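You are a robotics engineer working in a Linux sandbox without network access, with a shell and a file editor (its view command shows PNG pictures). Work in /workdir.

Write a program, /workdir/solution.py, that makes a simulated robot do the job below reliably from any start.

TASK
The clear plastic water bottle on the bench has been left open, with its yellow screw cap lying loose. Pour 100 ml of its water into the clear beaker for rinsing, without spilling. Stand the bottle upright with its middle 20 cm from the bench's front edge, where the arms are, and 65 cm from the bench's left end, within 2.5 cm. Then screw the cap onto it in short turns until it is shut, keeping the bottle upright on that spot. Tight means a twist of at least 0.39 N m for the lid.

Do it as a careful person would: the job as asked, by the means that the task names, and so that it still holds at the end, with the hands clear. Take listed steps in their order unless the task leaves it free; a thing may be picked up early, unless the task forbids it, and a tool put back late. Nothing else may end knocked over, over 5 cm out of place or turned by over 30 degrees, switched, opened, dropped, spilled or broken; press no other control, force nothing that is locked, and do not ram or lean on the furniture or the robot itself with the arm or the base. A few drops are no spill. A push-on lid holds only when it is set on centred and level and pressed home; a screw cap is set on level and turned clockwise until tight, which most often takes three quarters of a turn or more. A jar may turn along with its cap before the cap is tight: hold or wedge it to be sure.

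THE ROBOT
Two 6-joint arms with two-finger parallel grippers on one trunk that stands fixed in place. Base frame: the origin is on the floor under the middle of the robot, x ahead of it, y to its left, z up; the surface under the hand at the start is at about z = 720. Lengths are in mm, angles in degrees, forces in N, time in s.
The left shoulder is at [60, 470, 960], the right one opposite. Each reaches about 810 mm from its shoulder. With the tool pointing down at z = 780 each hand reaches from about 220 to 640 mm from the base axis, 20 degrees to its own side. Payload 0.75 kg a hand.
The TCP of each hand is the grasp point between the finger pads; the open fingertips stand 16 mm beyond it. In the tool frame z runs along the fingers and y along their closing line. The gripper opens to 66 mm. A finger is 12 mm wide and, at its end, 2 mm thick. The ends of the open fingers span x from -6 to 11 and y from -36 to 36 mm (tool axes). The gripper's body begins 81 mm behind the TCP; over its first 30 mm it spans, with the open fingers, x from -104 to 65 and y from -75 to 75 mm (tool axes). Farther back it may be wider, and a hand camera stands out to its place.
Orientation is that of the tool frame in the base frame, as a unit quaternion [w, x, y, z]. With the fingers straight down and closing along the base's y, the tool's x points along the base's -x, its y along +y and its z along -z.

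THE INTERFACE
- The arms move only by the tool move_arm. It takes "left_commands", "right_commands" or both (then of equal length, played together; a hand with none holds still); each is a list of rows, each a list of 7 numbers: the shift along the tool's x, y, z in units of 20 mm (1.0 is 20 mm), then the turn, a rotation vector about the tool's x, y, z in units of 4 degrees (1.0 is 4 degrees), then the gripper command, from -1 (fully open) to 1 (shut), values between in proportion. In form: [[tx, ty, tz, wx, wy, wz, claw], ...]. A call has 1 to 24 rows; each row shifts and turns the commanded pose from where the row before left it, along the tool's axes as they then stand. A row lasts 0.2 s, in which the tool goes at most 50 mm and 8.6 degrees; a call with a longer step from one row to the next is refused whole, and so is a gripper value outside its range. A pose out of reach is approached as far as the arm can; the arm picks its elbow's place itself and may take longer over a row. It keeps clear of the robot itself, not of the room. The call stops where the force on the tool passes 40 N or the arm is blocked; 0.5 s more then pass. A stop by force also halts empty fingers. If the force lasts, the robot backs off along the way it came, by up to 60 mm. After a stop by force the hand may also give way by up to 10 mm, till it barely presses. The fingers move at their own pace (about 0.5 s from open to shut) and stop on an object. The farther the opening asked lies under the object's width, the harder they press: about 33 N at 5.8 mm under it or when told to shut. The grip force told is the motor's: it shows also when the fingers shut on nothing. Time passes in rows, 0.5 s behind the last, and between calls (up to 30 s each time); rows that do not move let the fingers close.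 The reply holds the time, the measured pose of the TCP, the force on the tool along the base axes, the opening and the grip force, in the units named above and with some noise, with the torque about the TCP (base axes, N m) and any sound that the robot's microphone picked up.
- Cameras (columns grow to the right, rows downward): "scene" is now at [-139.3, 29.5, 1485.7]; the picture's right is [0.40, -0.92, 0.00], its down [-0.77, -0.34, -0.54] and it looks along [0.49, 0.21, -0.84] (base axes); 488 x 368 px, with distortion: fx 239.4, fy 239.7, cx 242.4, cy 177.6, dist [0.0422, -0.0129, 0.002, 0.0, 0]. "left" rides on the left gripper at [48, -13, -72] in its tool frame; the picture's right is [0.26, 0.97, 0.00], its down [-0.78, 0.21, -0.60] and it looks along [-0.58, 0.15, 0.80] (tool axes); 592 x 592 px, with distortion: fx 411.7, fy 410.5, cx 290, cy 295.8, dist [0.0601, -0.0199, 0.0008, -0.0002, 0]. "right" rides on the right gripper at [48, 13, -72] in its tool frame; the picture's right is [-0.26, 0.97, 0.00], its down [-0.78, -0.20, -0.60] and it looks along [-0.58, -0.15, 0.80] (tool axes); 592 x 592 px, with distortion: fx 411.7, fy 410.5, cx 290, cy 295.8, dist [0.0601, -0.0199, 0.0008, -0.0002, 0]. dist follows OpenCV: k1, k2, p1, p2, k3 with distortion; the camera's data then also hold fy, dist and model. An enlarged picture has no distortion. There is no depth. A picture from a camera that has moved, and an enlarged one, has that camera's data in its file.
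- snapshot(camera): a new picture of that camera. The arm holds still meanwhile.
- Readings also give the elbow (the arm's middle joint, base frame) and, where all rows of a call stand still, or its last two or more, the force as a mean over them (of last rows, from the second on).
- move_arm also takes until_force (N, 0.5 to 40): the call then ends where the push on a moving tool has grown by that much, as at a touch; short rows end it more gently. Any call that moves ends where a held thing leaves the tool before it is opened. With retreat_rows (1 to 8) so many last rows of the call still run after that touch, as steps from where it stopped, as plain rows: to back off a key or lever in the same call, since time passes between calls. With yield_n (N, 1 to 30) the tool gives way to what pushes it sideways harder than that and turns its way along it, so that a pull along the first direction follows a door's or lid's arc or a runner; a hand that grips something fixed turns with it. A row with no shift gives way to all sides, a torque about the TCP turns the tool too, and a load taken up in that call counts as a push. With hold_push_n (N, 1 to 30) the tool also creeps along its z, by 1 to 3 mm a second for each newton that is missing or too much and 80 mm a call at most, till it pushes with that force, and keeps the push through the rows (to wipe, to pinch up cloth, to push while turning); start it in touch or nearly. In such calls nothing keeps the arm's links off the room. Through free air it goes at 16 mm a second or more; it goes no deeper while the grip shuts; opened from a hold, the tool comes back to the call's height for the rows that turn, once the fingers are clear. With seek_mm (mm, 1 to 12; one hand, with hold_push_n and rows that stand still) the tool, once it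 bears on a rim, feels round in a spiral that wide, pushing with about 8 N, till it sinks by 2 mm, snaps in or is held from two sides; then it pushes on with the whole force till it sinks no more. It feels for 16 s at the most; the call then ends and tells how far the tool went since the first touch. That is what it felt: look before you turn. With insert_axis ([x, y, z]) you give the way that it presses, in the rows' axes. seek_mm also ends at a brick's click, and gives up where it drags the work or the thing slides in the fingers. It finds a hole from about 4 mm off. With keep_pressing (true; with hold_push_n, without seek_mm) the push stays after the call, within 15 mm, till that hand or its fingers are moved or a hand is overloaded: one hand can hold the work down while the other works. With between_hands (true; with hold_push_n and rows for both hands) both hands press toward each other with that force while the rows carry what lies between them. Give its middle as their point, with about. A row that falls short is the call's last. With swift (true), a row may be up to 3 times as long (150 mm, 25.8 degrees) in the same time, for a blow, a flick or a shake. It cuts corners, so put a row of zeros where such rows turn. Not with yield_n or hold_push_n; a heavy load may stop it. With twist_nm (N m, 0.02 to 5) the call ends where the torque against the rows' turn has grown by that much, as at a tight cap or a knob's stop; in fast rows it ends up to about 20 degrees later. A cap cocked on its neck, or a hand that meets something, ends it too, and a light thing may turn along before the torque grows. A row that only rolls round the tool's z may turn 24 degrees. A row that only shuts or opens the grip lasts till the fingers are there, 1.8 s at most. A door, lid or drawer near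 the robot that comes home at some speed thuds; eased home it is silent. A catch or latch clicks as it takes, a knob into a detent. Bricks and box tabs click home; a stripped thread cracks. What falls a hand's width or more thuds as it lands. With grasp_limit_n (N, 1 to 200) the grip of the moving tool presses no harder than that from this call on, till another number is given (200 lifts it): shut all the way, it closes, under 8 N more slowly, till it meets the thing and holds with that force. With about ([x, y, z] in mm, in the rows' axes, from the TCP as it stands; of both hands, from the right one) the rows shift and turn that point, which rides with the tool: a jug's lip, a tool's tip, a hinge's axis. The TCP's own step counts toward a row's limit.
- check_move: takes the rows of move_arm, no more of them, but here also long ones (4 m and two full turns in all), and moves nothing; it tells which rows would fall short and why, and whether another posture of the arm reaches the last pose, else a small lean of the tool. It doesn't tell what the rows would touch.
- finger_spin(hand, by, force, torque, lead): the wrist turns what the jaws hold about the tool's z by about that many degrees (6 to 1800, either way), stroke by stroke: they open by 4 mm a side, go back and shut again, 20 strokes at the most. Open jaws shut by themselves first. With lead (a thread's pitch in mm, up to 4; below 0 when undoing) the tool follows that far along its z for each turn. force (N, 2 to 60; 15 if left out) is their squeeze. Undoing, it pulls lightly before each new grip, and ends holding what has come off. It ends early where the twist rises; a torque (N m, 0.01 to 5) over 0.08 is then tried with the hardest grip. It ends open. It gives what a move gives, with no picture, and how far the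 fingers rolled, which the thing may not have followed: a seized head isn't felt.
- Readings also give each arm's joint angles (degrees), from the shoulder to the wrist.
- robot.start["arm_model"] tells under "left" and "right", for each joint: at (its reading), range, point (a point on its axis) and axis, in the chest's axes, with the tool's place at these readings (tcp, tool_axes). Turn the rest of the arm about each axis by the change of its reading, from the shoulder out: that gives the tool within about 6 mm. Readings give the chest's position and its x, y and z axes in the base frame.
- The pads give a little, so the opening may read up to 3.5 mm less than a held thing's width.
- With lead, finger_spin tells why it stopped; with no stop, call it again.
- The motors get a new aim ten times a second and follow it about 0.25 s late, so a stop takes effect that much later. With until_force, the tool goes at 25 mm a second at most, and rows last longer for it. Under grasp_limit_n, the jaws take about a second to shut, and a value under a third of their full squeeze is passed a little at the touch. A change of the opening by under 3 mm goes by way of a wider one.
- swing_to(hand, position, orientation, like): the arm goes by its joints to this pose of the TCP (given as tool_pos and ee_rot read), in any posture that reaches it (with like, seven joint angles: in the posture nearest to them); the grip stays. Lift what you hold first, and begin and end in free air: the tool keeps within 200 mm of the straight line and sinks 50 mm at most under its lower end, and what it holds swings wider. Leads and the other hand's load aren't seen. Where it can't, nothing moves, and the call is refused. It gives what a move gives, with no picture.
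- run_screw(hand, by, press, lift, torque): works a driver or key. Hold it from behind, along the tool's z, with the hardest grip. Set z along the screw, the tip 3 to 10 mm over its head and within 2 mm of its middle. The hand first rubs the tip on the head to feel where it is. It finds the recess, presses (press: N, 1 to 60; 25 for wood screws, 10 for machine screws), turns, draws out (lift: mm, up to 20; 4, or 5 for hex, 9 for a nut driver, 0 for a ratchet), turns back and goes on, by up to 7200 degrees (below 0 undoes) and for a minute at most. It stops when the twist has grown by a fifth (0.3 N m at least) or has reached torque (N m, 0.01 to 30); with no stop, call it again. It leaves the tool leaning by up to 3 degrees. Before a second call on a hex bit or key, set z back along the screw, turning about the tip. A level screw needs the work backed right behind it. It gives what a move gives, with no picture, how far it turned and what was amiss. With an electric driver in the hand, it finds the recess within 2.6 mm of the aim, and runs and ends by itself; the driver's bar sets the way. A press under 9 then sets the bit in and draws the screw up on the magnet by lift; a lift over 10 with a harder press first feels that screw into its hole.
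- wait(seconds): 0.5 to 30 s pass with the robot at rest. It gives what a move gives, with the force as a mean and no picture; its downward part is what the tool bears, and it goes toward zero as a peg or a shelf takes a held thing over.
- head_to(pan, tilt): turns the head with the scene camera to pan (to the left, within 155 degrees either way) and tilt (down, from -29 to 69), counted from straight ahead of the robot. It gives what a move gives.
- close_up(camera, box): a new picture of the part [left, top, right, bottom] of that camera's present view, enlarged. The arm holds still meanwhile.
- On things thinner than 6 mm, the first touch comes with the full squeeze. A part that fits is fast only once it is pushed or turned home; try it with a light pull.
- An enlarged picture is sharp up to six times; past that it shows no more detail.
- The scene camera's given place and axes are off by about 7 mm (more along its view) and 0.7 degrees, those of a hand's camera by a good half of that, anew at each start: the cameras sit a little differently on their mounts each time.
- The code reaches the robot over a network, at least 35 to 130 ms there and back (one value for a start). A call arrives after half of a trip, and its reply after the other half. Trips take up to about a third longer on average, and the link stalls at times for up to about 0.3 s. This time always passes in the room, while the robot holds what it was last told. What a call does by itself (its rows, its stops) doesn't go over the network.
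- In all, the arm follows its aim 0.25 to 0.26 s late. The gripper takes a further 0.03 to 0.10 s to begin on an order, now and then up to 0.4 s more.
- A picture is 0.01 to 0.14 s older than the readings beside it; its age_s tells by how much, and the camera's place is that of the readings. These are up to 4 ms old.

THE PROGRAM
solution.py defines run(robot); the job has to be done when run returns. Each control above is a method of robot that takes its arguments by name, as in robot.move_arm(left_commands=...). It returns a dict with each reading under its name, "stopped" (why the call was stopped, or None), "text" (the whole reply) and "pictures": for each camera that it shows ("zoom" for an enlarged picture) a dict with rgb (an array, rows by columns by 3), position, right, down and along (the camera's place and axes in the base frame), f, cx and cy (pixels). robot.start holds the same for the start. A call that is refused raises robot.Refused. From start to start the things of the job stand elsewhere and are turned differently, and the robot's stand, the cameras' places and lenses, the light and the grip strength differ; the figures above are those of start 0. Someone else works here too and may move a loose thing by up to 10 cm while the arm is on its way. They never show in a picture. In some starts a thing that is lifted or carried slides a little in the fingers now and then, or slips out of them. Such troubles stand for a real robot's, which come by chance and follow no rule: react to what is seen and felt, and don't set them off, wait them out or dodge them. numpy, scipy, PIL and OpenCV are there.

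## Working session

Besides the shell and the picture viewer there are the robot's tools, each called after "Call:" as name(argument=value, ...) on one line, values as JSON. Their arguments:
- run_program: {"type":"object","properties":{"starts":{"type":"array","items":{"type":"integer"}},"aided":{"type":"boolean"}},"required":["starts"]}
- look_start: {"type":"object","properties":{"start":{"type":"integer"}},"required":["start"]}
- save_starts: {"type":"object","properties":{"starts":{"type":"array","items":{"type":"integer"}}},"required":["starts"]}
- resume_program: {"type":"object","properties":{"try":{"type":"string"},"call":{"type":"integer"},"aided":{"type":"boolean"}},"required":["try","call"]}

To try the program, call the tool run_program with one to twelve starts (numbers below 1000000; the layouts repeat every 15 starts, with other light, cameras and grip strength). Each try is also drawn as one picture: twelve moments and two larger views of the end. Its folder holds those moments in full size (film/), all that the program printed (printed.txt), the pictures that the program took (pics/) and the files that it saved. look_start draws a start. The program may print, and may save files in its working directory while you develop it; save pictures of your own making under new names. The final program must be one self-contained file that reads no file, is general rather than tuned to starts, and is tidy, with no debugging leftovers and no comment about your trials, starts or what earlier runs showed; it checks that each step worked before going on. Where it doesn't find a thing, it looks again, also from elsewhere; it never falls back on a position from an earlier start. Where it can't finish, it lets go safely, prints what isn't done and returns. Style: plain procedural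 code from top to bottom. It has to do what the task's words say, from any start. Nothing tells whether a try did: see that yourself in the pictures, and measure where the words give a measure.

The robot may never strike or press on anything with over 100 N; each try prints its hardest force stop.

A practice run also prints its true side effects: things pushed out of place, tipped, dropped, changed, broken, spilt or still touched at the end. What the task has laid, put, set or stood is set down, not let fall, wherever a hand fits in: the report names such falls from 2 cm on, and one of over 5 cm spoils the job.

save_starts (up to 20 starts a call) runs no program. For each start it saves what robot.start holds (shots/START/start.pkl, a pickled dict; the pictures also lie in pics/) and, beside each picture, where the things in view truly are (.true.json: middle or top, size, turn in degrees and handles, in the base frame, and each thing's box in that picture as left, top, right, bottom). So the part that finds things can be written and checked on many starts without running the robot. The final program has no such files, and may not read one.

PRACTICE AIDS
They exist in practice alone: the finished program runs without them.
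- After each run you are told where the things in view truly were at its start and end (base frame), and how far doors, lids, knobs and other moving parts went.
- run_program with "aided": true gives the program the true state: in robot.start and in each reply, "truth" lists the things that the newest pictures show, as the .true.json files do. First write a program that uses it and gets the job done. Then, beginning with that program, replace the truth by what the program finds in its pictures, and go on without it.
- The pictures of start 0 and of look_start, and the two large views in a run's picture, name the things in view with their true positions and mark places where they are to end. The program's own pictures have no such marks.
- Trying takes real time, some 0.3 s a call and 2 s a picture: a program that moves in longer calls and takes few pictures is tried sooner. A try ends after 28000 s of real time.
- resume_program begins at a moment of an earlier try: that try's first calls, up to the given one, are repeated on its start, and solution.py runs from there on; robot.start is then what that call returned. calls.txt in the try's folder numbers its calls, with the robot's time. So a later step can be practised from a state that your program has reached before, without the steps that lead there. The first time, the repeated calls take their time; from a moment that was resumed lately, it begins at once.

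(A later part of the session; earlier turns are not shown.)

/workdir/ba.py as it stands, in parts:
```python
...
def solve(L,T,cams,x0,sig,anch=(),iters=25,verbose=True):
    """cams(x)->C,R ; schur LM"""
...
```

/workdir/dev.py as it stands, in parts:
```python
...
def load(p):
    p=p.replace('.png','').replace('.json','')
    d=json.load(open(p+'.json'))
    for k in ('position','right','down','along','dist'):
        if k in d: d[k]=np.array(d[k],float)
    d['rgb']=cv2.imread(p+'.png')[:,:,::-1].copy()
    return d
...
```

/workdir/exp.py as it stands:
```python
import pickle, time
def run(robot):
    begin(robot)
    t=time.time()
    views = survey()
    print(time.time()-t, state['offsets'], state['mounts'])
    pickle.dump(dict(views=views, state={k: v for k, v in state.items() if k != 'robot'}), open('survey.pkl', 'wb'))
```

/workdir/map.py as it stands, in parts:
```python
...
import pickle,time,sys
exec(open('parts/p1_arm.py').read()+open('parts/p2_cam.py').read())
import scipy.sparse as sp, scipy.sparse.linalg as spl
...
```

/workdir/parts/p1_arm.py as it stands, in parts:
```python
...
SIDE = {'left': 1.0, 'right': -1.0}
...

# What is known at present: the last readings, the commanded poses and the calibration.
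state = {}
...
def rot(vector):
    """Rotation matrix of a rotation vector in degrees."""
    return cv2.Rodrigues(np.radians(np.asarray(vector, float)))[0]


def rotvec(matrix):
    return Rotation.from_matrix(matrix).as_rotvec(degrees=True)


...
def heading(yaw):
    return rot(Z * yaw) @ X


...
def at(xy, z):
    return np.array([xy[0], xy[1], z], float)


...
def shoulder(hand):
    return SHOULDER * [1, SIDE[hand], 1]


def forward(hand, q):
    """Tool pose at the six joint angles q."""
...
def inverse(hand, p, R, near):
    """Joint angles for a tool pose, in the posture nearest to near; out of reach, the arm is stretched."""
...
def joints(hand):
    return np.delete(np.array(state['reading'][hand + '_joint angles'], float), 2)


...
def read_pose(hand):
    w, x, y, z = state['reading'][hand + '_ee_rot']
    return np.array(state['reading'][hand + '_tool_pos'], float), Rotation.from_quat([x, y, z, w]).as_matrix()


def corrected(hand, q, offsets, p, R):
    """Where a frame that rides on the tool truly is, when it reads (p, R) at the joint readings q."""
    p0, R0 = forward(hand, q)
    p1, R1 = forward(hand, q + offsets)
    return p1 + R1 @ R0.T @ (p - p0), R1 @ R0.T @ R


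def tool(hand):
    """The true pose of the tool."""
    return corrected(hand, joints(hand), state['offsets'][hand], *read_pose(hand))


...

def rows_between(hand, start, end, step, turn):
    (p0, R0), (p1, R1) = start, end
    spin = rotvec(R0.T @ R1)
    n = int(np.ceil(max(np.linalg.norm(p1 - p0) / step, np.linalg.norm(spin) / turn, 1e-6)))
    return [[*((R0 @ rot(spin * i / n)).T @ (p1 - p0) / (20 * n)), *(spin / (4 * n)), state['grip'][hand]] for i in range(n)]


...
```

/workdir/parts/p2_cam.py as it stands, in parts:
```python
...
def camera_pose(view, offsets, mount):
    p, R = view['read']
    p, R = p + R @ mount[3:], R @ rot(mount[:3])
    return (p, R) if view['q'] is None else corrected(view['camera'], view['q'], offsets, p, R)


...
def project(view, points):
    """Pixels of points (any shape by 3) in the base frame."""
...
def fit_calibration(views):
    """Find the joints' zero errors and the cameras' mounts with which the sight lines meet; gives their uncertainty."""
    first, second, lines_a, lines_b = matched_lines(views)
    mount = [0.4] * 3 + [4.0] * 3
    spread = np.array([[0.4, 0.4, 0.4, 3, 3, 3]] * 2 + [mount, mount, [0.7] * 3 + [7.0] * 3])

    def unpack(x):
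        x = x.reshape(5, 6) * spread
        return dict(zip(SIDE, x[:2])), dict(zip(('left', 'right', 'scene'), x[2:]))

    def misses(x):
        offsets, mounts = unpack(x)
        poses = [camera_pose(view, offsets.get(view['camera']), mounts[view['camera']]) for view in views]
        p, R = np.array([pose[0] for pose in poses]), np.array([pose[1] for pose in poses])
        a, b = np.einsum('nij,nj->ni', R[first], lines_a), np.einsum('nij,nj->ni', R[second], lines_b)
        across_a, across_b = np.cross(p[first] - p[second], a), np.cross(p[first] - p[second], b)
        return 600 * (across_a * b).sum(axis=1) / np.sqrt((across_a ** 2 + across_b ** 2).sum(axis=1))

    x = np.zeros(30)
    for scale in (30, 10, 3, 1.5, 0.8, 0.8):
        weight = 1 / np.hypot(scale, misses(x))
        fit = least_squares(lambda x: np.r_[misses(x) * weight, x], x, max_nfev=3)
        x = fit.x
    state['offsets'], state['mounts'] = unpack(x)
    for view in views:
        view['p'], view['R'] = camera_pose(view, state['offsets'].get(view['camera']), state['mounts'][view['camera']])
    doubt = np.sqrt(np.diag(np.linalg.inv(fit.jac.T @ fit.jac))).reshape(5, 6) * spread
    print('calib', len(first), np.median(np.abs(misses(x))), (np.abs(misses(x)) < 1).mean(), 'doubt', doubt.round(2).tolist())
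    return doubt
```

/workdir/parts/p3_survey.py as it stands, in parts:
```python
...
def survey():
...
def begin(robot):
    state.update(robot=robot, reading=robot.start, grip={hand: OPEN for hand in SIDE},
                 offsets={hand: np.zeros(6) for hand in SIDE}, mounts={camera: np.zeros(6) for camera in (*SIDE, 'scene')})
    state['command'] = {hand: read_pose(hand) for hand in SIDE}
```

```bash
cd /workdir; cat > t6.py <<'EOF'
import pickle,time,sys
exec(open('parts/p1_arm.py').read()+open('parts/p2_cam.py').read())
np.set_printoptions(precision=2,suppress=True,linewidth=190)
V=[v for v in pickle.load(open('map.pkl','rb'))[0] if v['camera']!='scene' and v['n']>40]
keys=sorted({(v['run'],v['camera']) for v in V})
def grav(hand,q):
    return np.array([(forward(hand,q+d*.01)[0][2]-forward(hand,q)[0][2])/.01*57.3/-300 for d in np.eye(6)])
for v in V: v['g']=grav(v['camera'],v['q'])
def model(mode):
    sg=np.r_[2,1,1,4,3,3,[.4]*3,[4]*3,[5 if 't' in mode else 1e-3]*3,[1 if 'r' in mode else 1e-3]*2,1e-3]
    def f(x):
        g=x[:7]; sag=x[7:13]*('g' in mode); xs=x[13:].reshape(len(keys),-1); out=[]
        for v in V:
            y=xs[keys.index((v['run'],v['camera']))]*sg
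            p,R=camera_pose(v,y[:6]+sag*v['g'],y[6:12]); B=rot(y[15:18]); s=shoulder(v['camera']); p=s+B@(p-s)+y[12:15];R=B@R
            C=rot(g[:3])@(v['C']-v['shift']-[500,0,720])*(1+g[6]/100)+g[3:6]+[500,0,720]+v['shift']
            out.append(np.r_[(p-C)/.5,rotvec(R@(rot(g[:3])@v['Rt']).T)/.06])
        return np.r_[np.ravel(out),x[13:],x[7:13]]
    r=least_squares(f,np.zeros(13+18*len(keys)),method='lm')
    res=r.fun[:6*len(V)].reshape(-1,6)*[.5,.5,.5,.06,.06,.06]
    print(mode,'cost',r.cost.round(),'rms',res.std(0),'gauge',r.x[:7],'sag',r.x[7:13])
    for k,y in zip(keys,r.x[13:].reshape(len(keys),-1)*sg):
        q=np.array([46,33,49,-8,97,13.]); print('  ',k[0][-6:],k[1][0],y[:17],'tcp',forward(k[1],q+y[:6])[0]-forward(k[1],q)[0]+y[12:15])
for m in ('-','g','gt','gtr'): model(m)
EOF
time python3 t6.py
```

```text
- cost 581.0 rms [0.98 1.15 0.93 0.08 0.11 0.1 ] gauge [ 0.   -0.05 -0.03 -0.15 -0.35  0.42 -0.02] sag [0. 0. 0. 0. 0. 0.]
   start0 l [-0.62  0.16 -0.07  2.19 -1.03  1.   -0.25  0.4   0.28  1.36  1.41 -1.95 -0.   -0.    0.    0.   -0.  ] tcp [ 1.29 -4.09 -1.85]
   start0 r [-0.35  0.19 -0.6   0.18  0.82 -3.74  0.02 -0.12 -0.2  -0.26  2.24  5.79  0.   -0.    0.    0.    0.  ] tcp [ 0.91 -2.54  1.32]
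   start1 l [-1.2  -0.12 -0.29  4.26 -0.5   2.01  0.17 -0.14 -0.06 -5.59  0.87  9.04 -0.    0.   -0.   -0.    0.  ] tcp [-1.23 -4.26  1.2 ]
   start1 r [ 1.93  1.43 -1.39 -7.36  2.   -2.98  0.2  -0.5  -0.44  1.28 -0.13 -1.82  0.    0.    0.   -0.   -0.  ] tcp [ 4.69 -5.81 -0.53]
   start4 l [ 0.1   0.1  -0.35  0.21 -0.74 -2.55 -0.3   0.11  0.11  1.26  3.07  3.25  0.   -0.    0.    0.   -0.  ] tcp [ 1.41 -3.76  0.86]
   start4 r [ 1.2  -0.63  0.64 -2.64 -2.77  1.7   0.31  0.3   0.25  4.09 -1.51  0.6  -0.   -0.   -0.   -0.   -0.  ] tcp [4.09 6.67 4.2 ]
g cost 577.0 rms [0.98 1.15 0.92 0.08 0.11 0.1 ] gauge [ 0.   -0.01 -0.03 -0.93 -0.36  0.36  0.  ] sag [ 0.    0.04  0.13  0.1  -0.26  0.  ]
   start0 l [-0.58  0.05 -0.12  2.2  -1.04  1.03 -0.23  0.4   0.28  1.36  1.4  -2.25 -0.   -0.    0.    0.   -0.  ] tcp [ 1.09 -4.35 -0.63]
   start0 r [-0.31  0.07 -0.64  0.19  0.81 -3.71  0.04 -0.11 -0.19 -0.24  2.21  5.5   0.   -0.    0.    0.    0.  ] tcp [ 0.71 -2.31  2.54]
   start1 l [-1.16 -0.23 -0.34  4.26 -0.5   2.04  0.19 -0.14 -0.06 -5.61  0.86  8.71 -0.    0.   -0.   -0.    0.  ] tcp [-1.45 -4.52  2.45]
   start1 r [ 1.96  1.31 -1.42 -7.35  1.99 -2.95  0.21 -0.5  -0.43  1.3  -0.12 -2.16  0.    0.    0.   -0.   -0.  ] tcp [ 4.47 -5.6   0.67]
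   start4 l [ 0.13 -0.01 -0.39  0.22 -0.74 -2.53 -0.28  0.11  0.11  1.24  3.07  2.93  0.   -0.    0.    0.   -0.  ] tcp [ 1.2  -4.01  2.09]
   start4 r [ 1.23 -0.75  0.6  -2.64 -2.77  1.74  0.33  0.31  0.25  4.11 -1.51  0.28 -0.   -0.   -0.   -0.   -0.  ] tcp [3.88 6.89 5.45]
gt cost 120.0 rms [0.27 0.41 0.43 0.06 0.04 0.05] gauge [ 0.1  -0.06 -0.27 -0.53 -2.12  1.69 -0.27] sag [ 0.    0.03 -0.07  0.04 -0.11  0.  ]
   start0 l [-0.54  0.28 -0.08  2.18 -1.09  0.84 -0.23  0.45  0.32  1.98  0.95  1.03 -1.35 -1.52  4.13  0.   -0.  ] tcp [-0.26 -6.34  1.24]
   start0 r [-0.04 -0.36  0.03  0.06  0.84 -3.22 -0.04  0.01 -0.08  1.36  2.6   2.97  4.92 -2.74 -3.27  0.    0.  ] tcp [ 2.58 -5.27 -0.27]
   start1 l [-0.91 -0.   -0.46  4.21 -0.38  2.03  0.17 -0.1  -0.05 -6.12  1.61  9.92  0.66  1.3   0.61 -0.    0.  ] tcp [-2.11 -4.88  1.63]
   start1 r [ 1.7   0.58 -0.14 -7.4   1.69 -2.86  0.17 -0.4  -0.38  0.17 -2.73 -2.7   2.54  5.56  0.96 -0.   -0.  ] tcp [ 6.63 -4.26  1.64]
   start4 l [ 0.22 -0.07 -0.03  0.19 -0.8  -2.67 -0.29  0.14  0.15  1.94  2.55  3.64  1.6  -2.74  1.56  0.   -0.  ] tcp [ 1.78 -6.61  2.37]
   start4 r [ 0.6  -0.39 -0.26 -2.36 -2.3   1.28  0.31  0.14  0.11  3.34  1.13  2.2  -8.37  0.15 -3.99  0.    0.  ] tcp [-0.5   4.27  2.61]
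gtr cost 65.0 rms [0.23 0.22 0.21 0.03 0.02 0.05] gauge [-0.06 -0.1  -0.22 -0.38 -2.5   2.07 -0.32] sag [ 0.    0.02 -0.1  -0.02 -0.11  0.  ]
   start0 l [-0.51  0.29  0.15  2.33 -1.1   0.91 -0.21  0.42  0.27  2.15  1.09  0.96 -0.26 -1.28  2.11 -0.12 -0.31] tcp [-0.13 -6.26 -2.11]
   start0 r [-0.16 -0.08 -0.22 -0.12  0.84 -3.4  -0.06 -0.08 -0.15  1.49  2.48  3.88  2.45 -2.02 -0.76  0.08  0.17] tcp [ 1.96 -5.03  1.1 ]
   start1 l [-1.01  0.07 -0.56  4.14 -0.36  1.96  0.14 -0.07 -0.03 -6.16  1.57 10.46 -0.79  0.95 -0.1  -0.21  0.09] tcp [-2.57 -4.58  0.79]
   start1 r [ 1.98  0.17  0.23 -7.12  1.76 -2.63  0.16 -0.28 -0.28 -0.12 -2.55 -2.79  6.23  4.35  1.3  -0.56 -0.26] tcp [ 6.85 -4.24  3.5 ]
   start4 l [ 0.23 -0.14  0.1   0.28 -0.78 -2.6  -0.3   0.11  0.12  2.04  2.66  3.56  2.26 -2.59 -0.29 -0.07 -0.14] tcp [ 1.76 -6.41  0.4 ]
   start4 r [ 0.54 -0.48 -0.53 -2.55 -2.25  1.17  0.23  0.09  0.06  3.57  1.14  2.16 -9.9   0.59 -2.25 -0.19  0.45] tcp [-0.96  4.17  6.66]
real	1m48.026s
user	1m47.978s
sys	0m0.128s
```

```bash
cd /workdir; python3 - <<'EOF'
import re
s=open('parts/p1_arm.py').read()
a=s.index('def corrected'); b=s.index('def rows_between')
s=s[:a]+'''def corrected(hand, q, errors, p, R):
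    """Where a frame that rides on the tool truly is, when it reads (p, R) at the joint readings q.

    errors holds the zero errors of the six joints, then the tilt and the shift of the arm's foot.
    """
    p0, R0 = forward(hand, q)
    p1, R1 = forward(hand, q + errors[:6])
    tilt = rot(errors[6:9])
    return shoulder(hand) + errors[9:] + tilt @ (p1 + R1 @ R0.T @ (p - p0) - shoulder(hand)), tilt @ R1 @ R0.T @ R


def tool(hand):
    """The true pose of the tool."""
    return corrected(hand, joints(hand), state['errors'][hand], *read_pose(hand))


def motor_angles(hand, p, R, near=None):
    """The joint readings at which the tool truly is at (p, R)."""
    errors = state['errors'][hand]
    back = rot(errors[6:9]).T
    p = shoulder(hand) + back @ (p - shoulder(hand) - errors[9:])
    return inverse(hand, p, back @ R, joints(hand) if near is None else near) - errors[:6]


'''+s[b:]
open('parts/p1_arm.py','w').write(s)
s=open('parts/p2_cam.py').read()
s=s.replace("state['offsets']","state['errors']").replace('offsets','errors')
s=s.replace('''    mount = [0.4] * 3 + [4.0] * 3
    spread = np.array([[0.4, 0.4, 0.4, 3, 3, 3]] * 2 + [mount, mount, [0.7] * 3 + [7.0] * 3])
''','''    arm, mount = [1.0, 0.4, 0.4, 4, 2, 3, 0.3, 0.3, 0.1, 4, 4, 3], [0.3] * 3 + [4.0] * 3
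    spread = np.array(arm + arm + mount + mount + [0.6] * 3 + [6.0] * 3)
''').replace('''        x = x.reshape(5, 6) * spread
        return dict(zip(SIDE, x[:2])), dict(zip(('left', 'right', 'scene'), x[2:]))''','''        x = x * spread
        return dict(zip(SIDE, x[:24].reshape(2, 12))), dict(zip((*SIDE, 'scene'), x[24:].reshape(3, 6)))''').replace('np.zeros(30)','np.zeros(len(spread))').replace('.reshape(5, 6) * spread',' * spread')
s=s.replace("(30, 10, 3, 1.5, 0.8, 0.8)","(30, 10, 3, 1.5, 0.8, 0.6, 0.6, 0.6)").replace("weight = 1 / np.hypot(scale, misses(x))","weight = 0.5 * scale / (scale ** 2 + misses(x) ** 2)")
open('parts/p2_cam.py','w').write(s)
s=open('parts/p3_survey.py').read()
s=s.replace("offsets={hand: np.zeros(6)","errors={hand: np.zeros(12)")
open('parts/p3_survey.py','w').write(s)
EOF
cat > t7.py <<'EOF'
import pickle,time,sys
exec(open('parts/p1_arm.py').read()+open('parts/p2_cam.py').read())
np.set_printoptions(precision=2,suppress=True,linewidth=190)
M=pickle.load(open('map.pkl','rb'))[0]
for d in ('runs/005_start0','runs/005_start1','runs/005_start4'):
    S=pickle.load(open(d+'/survey.pkl','rb')); V=S['views']
    t=time.time(); fit_calibration(V); print(time.time()-t, state['errors'], state['mounts'])
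    m=[v for v in M if v['run']==d]; ok=np.array([v['n']>40 for v in m])
    dr=np.array([rotvec(a['Rt']@b['R'].T) for a,b in zip(m,V)]); G=rot(dr[ok].mean(0))
    dp=np.array([a['C']-G@(b['p']-[450,0,800])-[450,0,800] for a,b in zip(m,V)])
    for c in ('scene','left','right'):
        k=ok&np.array([v['camera']==c for v in V]); print(c,dr[k].mean(0),dr[k].std(0),dp[k].mean(0),dp[k].std(0))
    S['state'].update(state); pickle.dump(S,open(d+'/survey.pkl','wb'))
EOF
python3 t7.py | cut -c1-330
```

```text
calib 5446 0.3010365564933205 0.8114212265883217 doubt [0.29, 0.09, 0.06, 0.02, 0.03, 0.3, 0.16, 0.2, 0.1, 3.43, 2.61, 2.39, 0.29, 0.08, 0.06, 0.01, 0.04, 0.3, 0.16, 0.2, 0.1, 3.43, 2.61, 2.39, 0.03, 0.18, 0.24, 0.28, 0.23, 0.54, 0.03, 0.18, 0.24, 0.28, 0.24, 0.54, 0.2, 0.22, 0.23, 3.09, 2.98, 2.52]
42.03886675834656 {'left': array([-0.41,  0.22,  0.09,  2.36, -1.13,  0.93, -0.12, -0.27,  0.  , -0.53,  0.92,  0.42]), 'right': array([-0.22, -0.19, -0.2 , -0.07,  0.8 , -3.4 , -0.08,  0.18, -0.  ,  0.29,  0.06, -0.47])} {'left': array([-0.16,  0.38,  0.26,  2.21,  1.28,  0.82]), 'right': array([-0.03, -0.1 , -0.12,  1.51,  2.3
scene [ 0.1  -0.08  0.28] [0.02 0.07 0.05] [-1.79  1.88  0.18] [0.6  0.97 1.25]
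left [0.16 0.04 0.31] [0.03 0.02 0.02] [1.51 1.4  0.21] [0.26 0.46 0.16]
right [0.16 0.07 0.31] [0.03 0.02 0.02] [1.58 0.08 0.74] [0.38 0.61 0.29]
calib 5871 0.3943721736963383 0.7893033554760688 doubt [0.29, 0.09, 0.06, 0.02, 0.03, 0.3, 0.16, 0.2, 0.1, 3.43, 2.61, 2.39, 0.29, 0.09, 0.06, 0.02, 0.04, 0.3, 0.16, 0.19, 0.1, 3.42, 2.61, 2.39, 0.03, 0.18, 0.24, 0.25, 0.27, 0.57, 0.03, 0.18, 0.24, 0.32, 0.23, 0.5, 0.2, 0.22, 0.23, 3.16, 2.83, 2.53]
41.37781023979187 {'left': array([-0.62,  0.17, -0.72,  4.2 , -0.42,  1.87,  0.03,  0.18,  0.01,  0.62, -0.39,  0.72]), 'right': array([ 1.35,  0.19,  0.08, -6.97,  1.75, -2.65, -0.49, -0.25,  0.01, -1.  ,  2.79, -0.93])} {'left': array([ 0.16, -0.04, -0.04, -6.39,  1.24,  9.19]), 'right': array([ 0.25, -0.31, -0.3 ,  0.04, -2.3
scene [-0.06 -0.01  0.77] [0.04 0.02 0.01] [ 4.71  4.67 -0.73] [0.45 0.62 0.39]
left [-0.14 -0.02  0.68] [0.02 0.02 0.04] [3.29 6.07 0.45] [0.38 0.45 0.38]
right [-0.09 -0.03  0.83] [0.04 0.05 0.11] [3.21 5.68 0.36] [0.54 0.55 0.42]
calib 5339 0.3453800835448579 0.8061434725604045 doubt [0.29, 0.09, 0.06, 0.02, 0.03, 0.3, 0.16, 0.19, 0.1, 3.43, 2.61, 2.39, 0.29, 0.09, 0.07, 0.02, 0.04, 0.3, 0.16, 0.19, 0.1, 3.42, 2.6, 2.39, 0.03, 0.18, 0.24, 0.28, 0.21, 0.52, 0.03, 0.18, 0.24, 0.29, 0.21, 0.58, 0.2, 0.22, 0.23, 3.06, 2.95, 2.52]
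33.31758427619934 {'left': array([-0.29,  0.03, -0.07,  0.23, -0.82, -2.55, -0.1 , -0.25,  0.  ,  3.46, -0.35, -0.34]), 'right': array([ 1.1 , -0.08, -0.92, -2.59, -2.24,  1.09, -0.11,  0.32,  0.01, -1.32,  1.4 , -1.29])} {'left': array([-0.31,  0.06,  0.09,  1.89,  2.4 ,  3.51]), 'right': array([0.24, 0.12, 0.12, 3.2 , 1.2 , 3.
scene [ 0.03  0.23 -0.4 ] [0.01 0.03 0.02] [-7.6  -2.61  1.97] [0.15 0.31 0.6 ]
left [ 0.09  0.19 -0.33] [0.05 0.04 0.06] [-6.1  -3.11 -0.6 ] [0.24 0.3  0.24]
right [ 0.03  0.16 -0.4 ] [0.03 0.04 0.03] [-5.89 -3.84 -0.95] [0.24 0.58 0.39]
```

```bash
cd /workdir
cat > devlib.py <<'EOF'
import pickle,time,sys,glob,os,json
exec(''.join(open(f).read() for f in sorted(glob.glob('/workdir/parts/p*.py'))))
np.set_printoptions(precision=2,suppress=True,linewidth=190)
BENCH={0:(0,0),1:(100,50),2:(50,-50),3:(100,50),4:(50,0),5:(0,0),6:(50,50),7:(0,0),8:(100,0),9:(0,0),10:(100,0),11:(100,0),12:(50,0),13:(100,0),14:(0,0)}
def truth(n):
    d={}
    for c in ['scene','left','right']:
        for o in json.load(open(f'/workdir/shots/{n%15}/pics/000_{c}.true.json'))['things']: d[o['name']]=np.array(o.get('centre',o.get('top')))
    return d['deionised water bottle'],d['lab beaker'],d['lid']
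def show(ims,cols,path='/tmp/a.png'):
    ims=[np.dstack([i]*3) if i.ndim==2 else i for i in ims]; ims=[np.clip(i,0,255).astype(np.uint8) for i in ims]
    H=max(i.shape[0] for i in ims); W=max(i.shape[1] for i in ims)
    ims=[cv2.copyMakeBorder(i,0,H-i.shape[0],0,W-i.shape[1],0) for i in ims]
    while len(ims)%cols: ims.append(ims[0]*0)
    cv2.imwrite(path,np.vstack([np.hstack(ims[r:r+cols]) for r in range(0,len(ims),cols)])[:,:,::-1])
def rect(view,c,z,half,step):
    g=np.arange(-half,half+step/2,step); P=np.stack(np.broadcast_arrays(c[0]-g[:,None],c[1]-g[None],z),-1)
    return cv2.remap(view['rgb'],project(view,P).astype(np.float32),None,cv2.INTER_CUBIC)
EOF
python3 - <<'EOF'
from devlib import *
ims=[]
for n in (0,1,4):
    V=pickle.load(open(f'runs/005_start{n}/survey.pkl','rb'))['views']
    b,k,c=truth(n)
    ims+=[cv2.resize(V[1]['rgb'],(400,300)),rect(V[13],(300,100),720,200,1.0)[:300],rect(V[23],(300,-100),720,200,1.0)[:300],cv2.resize(V[13]['rgb'],(300,300))]
show(ims,4)
EOF
```

```text
(no output)
```

View /tmp/a.png

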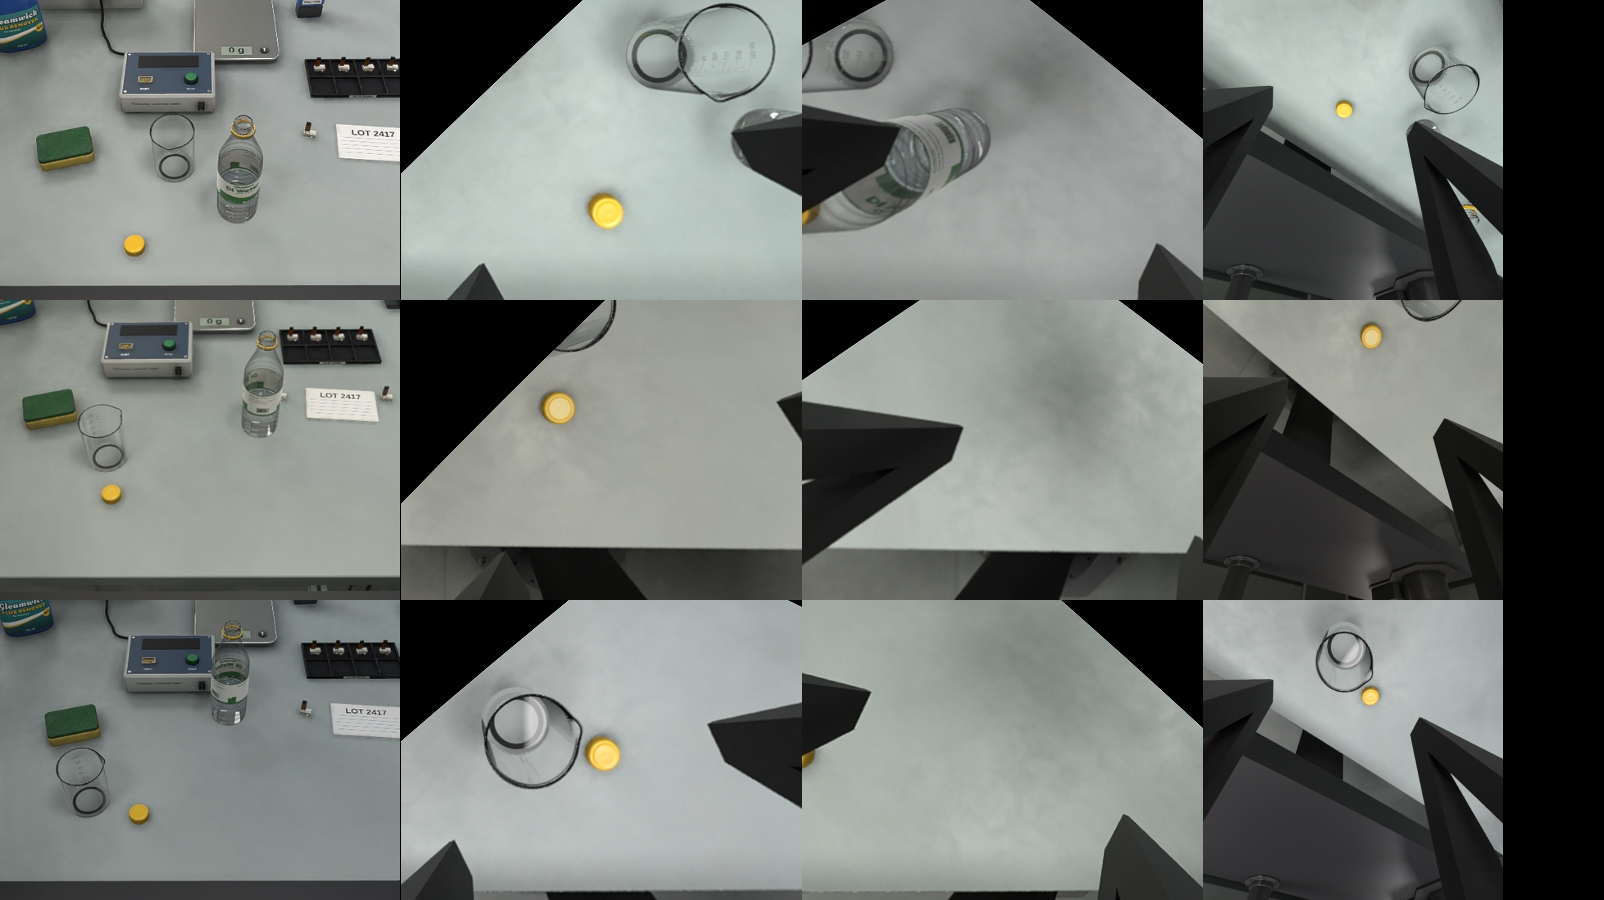

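```bash
cd /workdir; python3 - <<'EOF'
from devlib import *
ims=[]
for n in (0,1,4):
    V=pickle.load(open(f'runs/005_start{n}/survey.pkl','rb'))['views']
    ims+=[rect(V[13],(200,100),720,250,1.0)[150:400]*1.3,rect(V[23],(200,-100),720,250,1.0)[150:400]*1.3,rect(V[0],(450,600),720,250,1.0)[150:400]*1.3]
show(ims,3)
EOF
```

```text
(no output)
```

View /tmp/a.png

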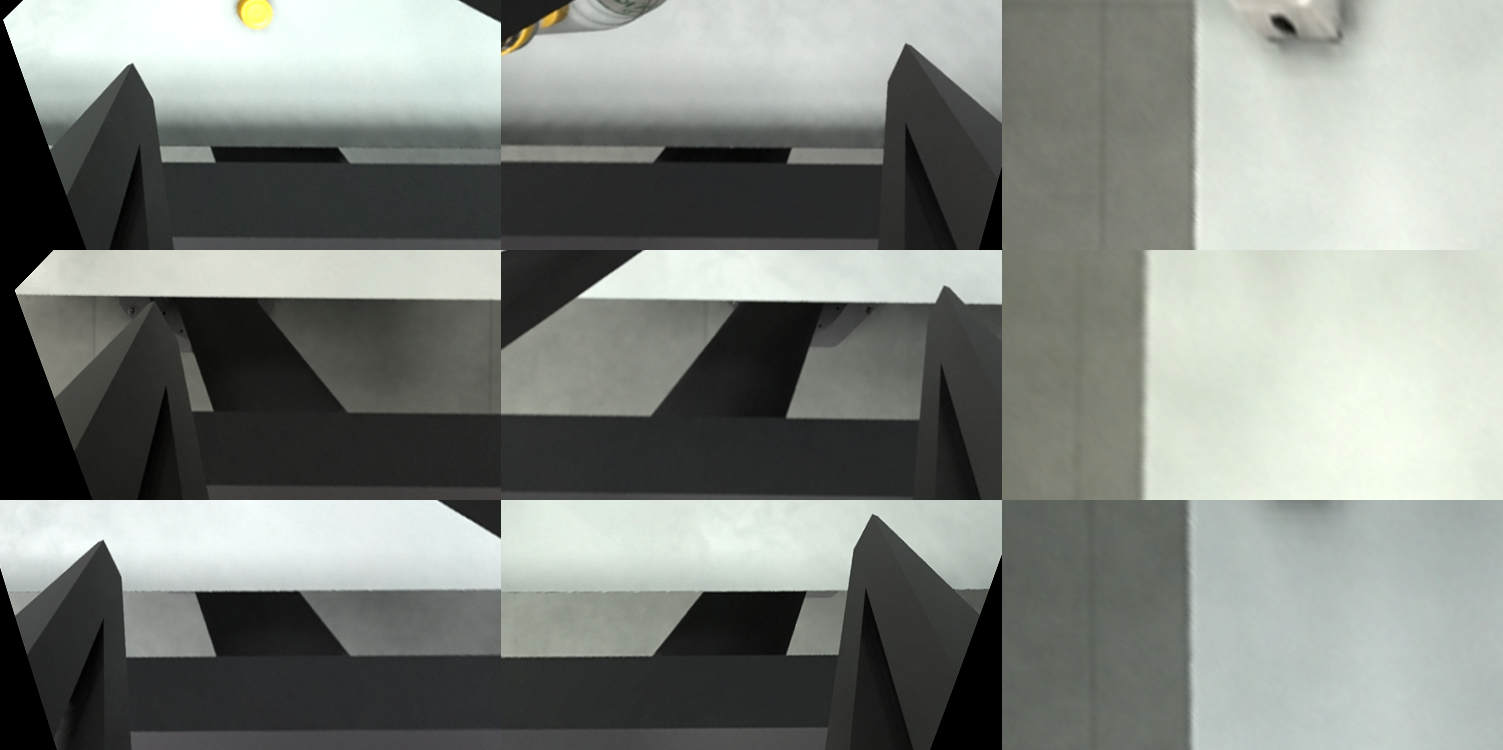

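```bash
cd /workdir; cat > parts/p4_find.py <<'EOF'
# ---------------------------------------------------------------- finding things

def balanced(view):
    """The picture with its colour cast and exposure taken out: what is plain grey and well lit is about 1."""
    if 'balanced' not in view:
        rgb = view['rgb'].astype(np.float32)
        grey = rgb.mean(axis=2)
        plain = (np.ptp(rgb, axis=2) < 0.25 * grey) & (grey > 45) & (grey < 240)
        white = np.percentile(rgb[plain], 70, axis=0) if plain.mean() > 0.03 else np.full(3, 160.0)
        view['balanced'] = rgb / white.astype(np.float32)
    return view['balanced']


def yellowness(view):
    red, green, blue = cv2.split(cv2.GaussianBlur(balanced(view), (0, 0), 0.6))
    return np.clip((np.minimum(red, 1.3 * green) - blue - 2 * np.maximum(green - red, 0)) / (red + 0.2), 0, 1)


def dark_lines(view, width):
    """How much darker than their surroundings the features are that are less than width pixels wide."""
    grey = cv2.GaussianBlur(balanced(view).mean(axis=2), (0, 0), 0.6)
    size = 2 * int(width / 2) + 3
    around = cv2.morphologyEx(grey, cv2.MORPH_CLOSE, cv2.getStructuringElement(cv2.MORPH_ELLIPSE, (size, size)))
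    return 1 - grey / np.maximum(around, 0.25) - np.maximum(0.25 - around, 0) * 4


def sample(view, image, points, outside=0.0):
    """The image's values at a grid of points (rows by columns by 3)."""
    return cv2.remap(image, project(view, points).astype(np.float32), None, cv2.INTER_LINEAR, borderValue=(outside,) * 3)


EOF
python3 - <<'EOF'
from devlib import *
ims=[]
for n in (0,1,4):
    V=pickle.load(open(f'runs/005_start{n}/survey.pkl','rb'))['views']
    ims+=[yellowness(V[1])*500,dark_lines(V[1],5)*500, cv2.resize(yellowness(V[18])*500,(368,368))]
show(ims,3)
EOF
```

```text
(no output)
```

View /tmp/a.png

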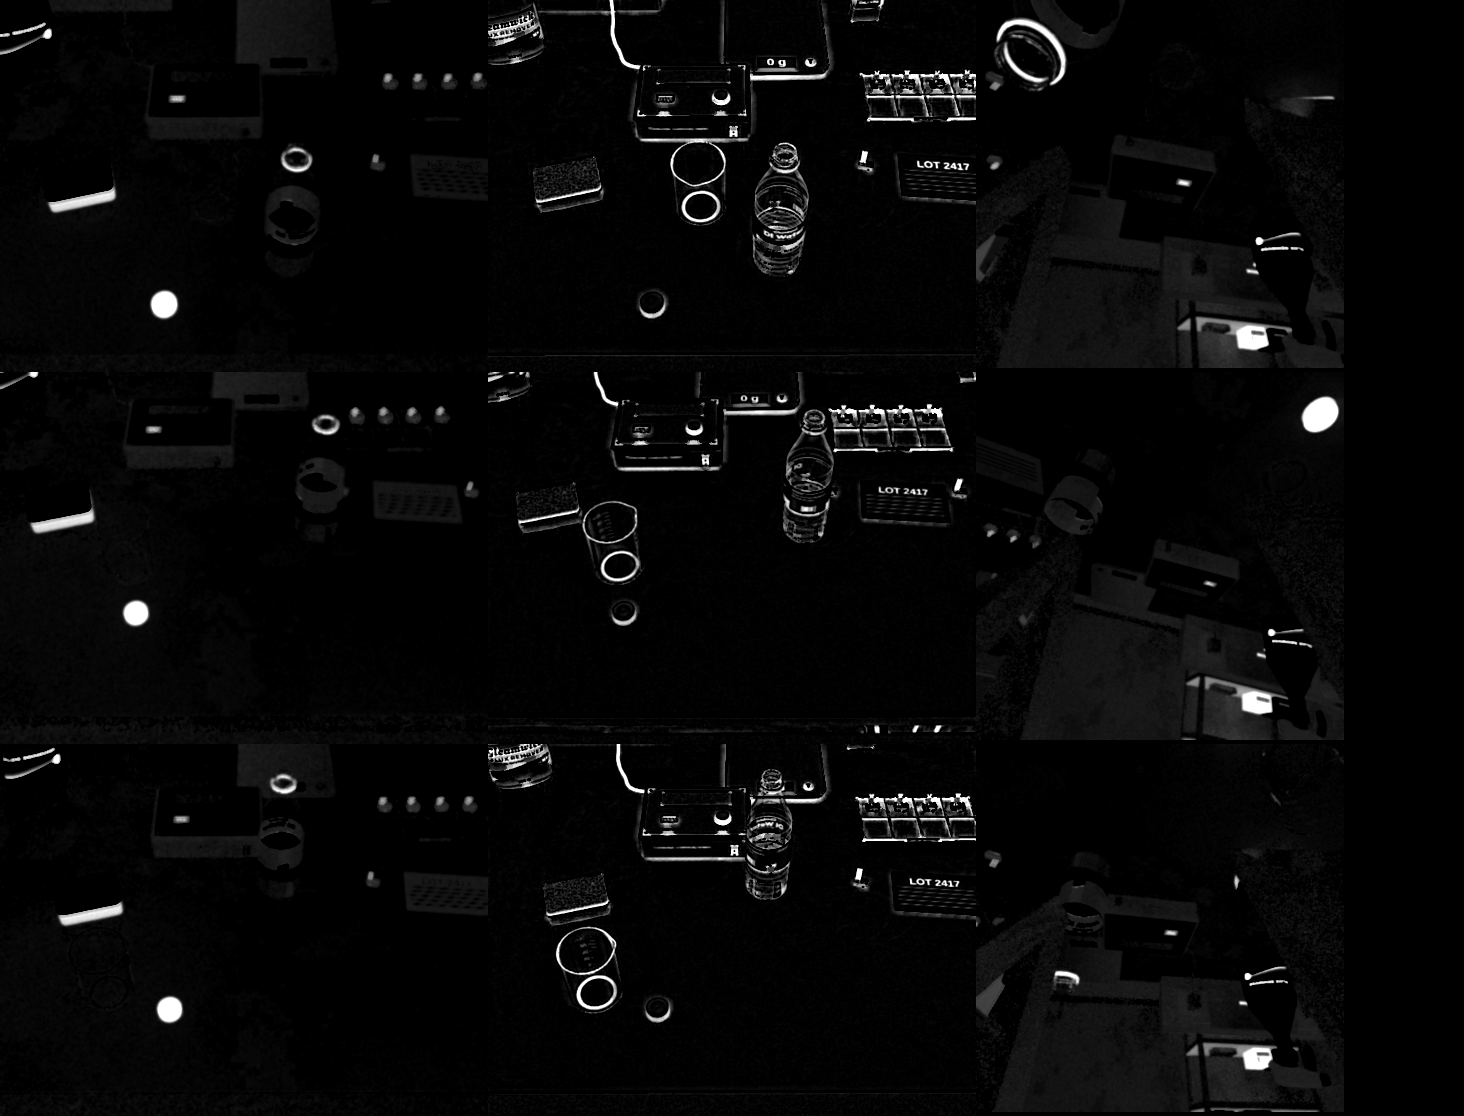

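```bash
cd /workdir; python3 - <<'EOF'
from devlib import *
from scipy.optimize import minimize
A=np.linspace(0,2*np.pi,72,endpoint=False); CI=np.c_[np.cos(A),np.sin(A),0*A]
for n in (0,1,4):
    V=pickle.load(open(f'runs/005_start{n}/survey.pkl','rb'))['views'][1:]
    b,k,c=truth(n)
    Yl=[cv2.GaussianBlur(yellowness(v),(0,0),1) for v in V]; D=[cv2.GaussianBlur(np.clip(dark_lines(v,8),0,.6),(0,0),1) for v in V]
    for name,ims,p0,r0 in (('ring',Yl,at(b,917),15),('rim',D,at(k,814),34),('base',D,at(k,722),22)):
        def f(x): return -sum(sample(v,im,(x[:3]+x[3]*CI)[None]).mean() for v,im in zip(V,ims))
        g=[np.r_[p0+[dx,dy,dz],r0] for dx in (-6,-3,0,3,6) for dy in (-6,-3,0,3,6) for dz in (-3,0,3)]
        x=min(g,key=f); r=minimize(f,x,method='Nelder-Mead',options=dict(initial_simplex=x+np.r_[np.zeros((1,4)),np.eye(4)]))
        print(n,name,r.x,r.x[:2]-p0[:2],round(r.fun,2))
EOF
```

```text
0 ring [360.94 -58.22 919.19  14.56] [ 0.94 -2.22] -2.22
0 rim [444.4   42.33 814.44  34.49] [ 3.4  -2.67] -6.01
0 base [444.61  42.06 719.61  24.42] [ 3.61 -2.94] -7.49
1 ring [ 539.64 -105.83  918.54   14.63] [-1.36 -9.83] -5.13
1 rim [474.93 158.46 813.33  34.56] [ 0.93 -6.54] -3.84
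1 base [474.83 158.58 719.06  24.38] [ 0.83 -6.42] -4.93
4 ring [567.45 -45.59 921.05  14.57] [8.45 2.41] -6.56
4 rim [378.65 185.17 814.51  34.31] [7.65 3.17] -2.16
4 base [378.76 184.84 720.79  24.24] [7.76 2.84] -2.06
```

```bash
cd /workdir
cat >> parts/p4_find.py <<'EOF'
def level_grid(centre, half, step, z):
    """Points of a level square; x grows along the rows and y along the columns."""
    ticks = np.arange(-round(half / step), round(half / step) + 1) * step
    return np.stack(np.broadcast_arrays(centre[0] + ticks[:, None], centre[1] + ticks[None, :], z), axis=-1)


def circle_kernel(radius, step):
    ticks = np.arange(-int(radius / step) - 3, int(radius / step) + 4)
    kernel = np.exp(-0.5 * (np.hypot(ticks[:, None], ticks[None, :]) - radius / step) ** 2)
    return kernel / kernel.sum()


def pattern_scores(view, thing, centre, half, step, lift=0.0):
    """How well the circles of a thing fit the picture, for each place of a level square."""
    if thing == 'beaker':
        distance = np.linalg.norm(at(centre, BENCH_Z + 50) - view['p'])
        image = np.clip(dark_lines(view, 6 * view['K'][0, 0] / distance) / 0.3, 0, 1)
    else:
        image = np.clip((yellowness(view) - 0.08) / 0.25, 0, 1)
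    border = round(45 / step)
    scores = 0
    for height, circles in PATTERNS[thing]:
        top = sample(view, image, level_grid(centre, (round(half / step) + border) * step, step, BENCH_Z + height + lift))
        for radius, weight in circles:
            scores = scores + weight * cv2.filter2D(top, -1, circle_kernel(radius, step))[border:-border, border:-border]
    return scores


def locate(views, thing, centre, half, step, lift=0.0):
    """The place (x, y) where a thing fits the pictures best, and the score there."""
    scores = sum(np.maximum(pattern_scores(view, thing, centre, half, step, lift), 0) for view in views)
    best = np.unravel_index(np.argmax(scores), scores.shape)
    return level_grid(centre, half, step, 0)[best][:2], float(scores[best])


def edge_steps(view, origin, yaw, offsets, length):
    """How much of a line on the bench is a sharp step in brightness, for lines shifted from the origin toward yaw."""
    along = np.arange(-length / 2, length / 2, 2.0)
    points = at(origin, BENCH_Z) + offsets[:, None, None] * heading(yaw) + along[None, :, None] * heading(yaw + 90)
    grey = np.log(sample(view, balanced(view).mean(axis=2), points, outside=np.nan) + 0.1)
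    grey = cv2.blur(grey, (5, 1))
    near = np.abs(np.roll(grey, 2, axis=0) - np.roll(grey, -2, axis=0))
    far = np.abs(np.roll(grey, 6, axis=0) - np.roll(grey, -6, axis=0))
    steps = np.nan_to_num(np.clip((2 * near - far) / 0.2, 0, 1)).mean(axis=1)
    steps[:6] = steps[-6:] = 0
    return steps


def bench_edge(views, origin, yaw, reach, length):
    """The first long edge that all views agree on, from the origin toward yaw: its outward normal and distance."""
    offsets, yaws = np.arange(0.0, reach), yaw + np.arange(-6, 6.1, 0.25)
    steps = np.array([np.min([cv2.dilate(edge_steps(view, origin, a, offsets, length), np.ones((3, 1)))[:, 0]
                              for view in views], axis=0) for a in yaws])
    print('edge', np.sort(steps.max(axis=0))[::-1][:40:4].round(2), np.flatnonzero(steps.max(axis=0) > 0.15))
    found = np.flatnonzero(steps.max(axis=0) > 0.3)
    if len(found) == 0:
        return None
    window = cv2.GaussianBlur(steps, (0, 0), 1.5)[:, found[0]:found[0] + 10]
    turn, offset = np.unravel_index(np.argmax(window), window.shape)
    normal = heading(yaws[turn])[:2]
    return normal, normal @ origin + offsets[found[0] + offset]


EOF
python3 - <<'EOF'
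s=open('/workdir/parts/p1_arm.py').read()
s=s.replace('''# What is known at present''','''# The things (mm). Heights count from the bench.
BENCH_Z = 720.0
BOTTLE_RADIUS, BOTTLE_HEIGHT, RING_RADIUS, RING_HEIGHT = 32.0, 213.0, 14.5, 199.5
BEAKER_RADIUS, BEAKER_HEIGHT, BEAKER_FOOT_RADIUS = 34.5, 94.3, 24.4
CAP_RADIUS, CAP_HEIGHT = 16.0, 13.0
# How each thing looks from above: at each height, circles (radius, weight) that are or are not yellow or dark.
PATTERNS = {
    'bottle': [(RING_HEIGHT, [(RING_RADIUS, 1.0), (3, -0.5), (23, -1.0)])],
    'cap': [(CAP_HEIGHT / 2, [(5, 0.3), (CAP_RADIUS - 2, 0.7), (CAP_RADIUS + 5, -0.3), (CAP_RADIUS + 14, -0.7)])],
    'beaker': [(BEAKER_HEIGHT, [(BEAKER_RADIUS, 0.6), (BEAKER_RADIUS - 5, -0.3), (BEAKER_RADIUS + 5, -0.3)]),
               (0.0, [(BEAKER_FOOT_RADIUS, 0.5), (BEAKER_FOOT_RADIUS - 8, -0.25), (BEAKER_FOOT_RADIUS + 6, -0.25)])]}

# What is known at present''')
open('/workdir/parts/p1_arm.py','w').write(s)
EOF
python3 - <<'EOF'
from devlib import *
for n in (0,1,4):
    V=pickle.load(open(f'runs/005_start{n}/survey.pkl','rb'))['views']
    for th,t in zip(('bottle','beaker','cap'),truth(n)):
        t0=time.time(); sc=pattern_scores(V[1],th,(470,0),330,1.5); xy,s=locate([V[1]],th,(470,0),330,1.5)
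        G=level_grid((470,0),330,1.5,0)[...,:2]; far=np.linalg.norm(G-xy,axis=2)>30
        print(n,th,xy-t[:2],round(s,2),'second',sc[far].max().round(2),round(time.time()-t0,2))
    f=bench_edge([V[13],V[23]],np.array([330.,0]),180,230,300); l=bench_edge([V[0]],np.array([370.,400]),90,450,200)
    print(f,l,np.linalg.solve([f[0],l[0]],[f[1]-200,l[1]-650])-(np.array([350,10])+BENCH[n]))
EOF
```

```text
0 bottle [ 0.5 -2.5] 0.73 second 0.39 0.3
0 beaker [ 3.5 -3. ] 0.7 second 0.16 0.47
0 cap [ 3.  -2.5] 0.96 second 0.53 0.3
edge [0.98 0.95 0.72 0.44 0.35 0.32 0.28 0.22 0.18 0.15] [168 169 170 171 172 173 174 175 176 177 178 179 180 181 182 183 184 185 186 187 188 189 190 191 192 193 194 195 196 197 198 199 200 201 202 203]
edge [0.52 0.35 0.22 0.19 0.17 0.15 0.13 0.1  0.1  0.09] [254 255 256 257 258 259 260 261 262 263 264 346 347 348 349 350 351 352 353 354 355]
(array([-1.  ,  0.01]), np.float64(-152.98743461117652)) (array([0., 1.]), np.float64(659.6106167236501)) [ 3.07 -1.93]
1 bottle [-2. -9.] 0.77 second 0.21 0.2
1 beaker [ 0.5 -6. ] 0.7 second 0.18 0.38
1 cap [ 0.5 -6. ] 0.95 second 0.6 0.24
edge [0.74 0.72 0.47 0.33 0.26 0.23 0.21 0.19 0.18 0.17] [ 69  70  71  72  73  74  75  76  77  78  79  80  81  82  83  84  85  86  87  88  89  90 186 187 188 189 190 191 192 193 194 195 196 197 198 199 200 201 202 203 204 205 206]
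edge [0.07 0.06 0.06 0.05 0.04 0.04 0.03 0.03 0.02 0.02] []Traceback (most recent call last):
  File "<stdin>", line 9, in <module>
TypeError: 'NoneType' object is not subscriptable
```

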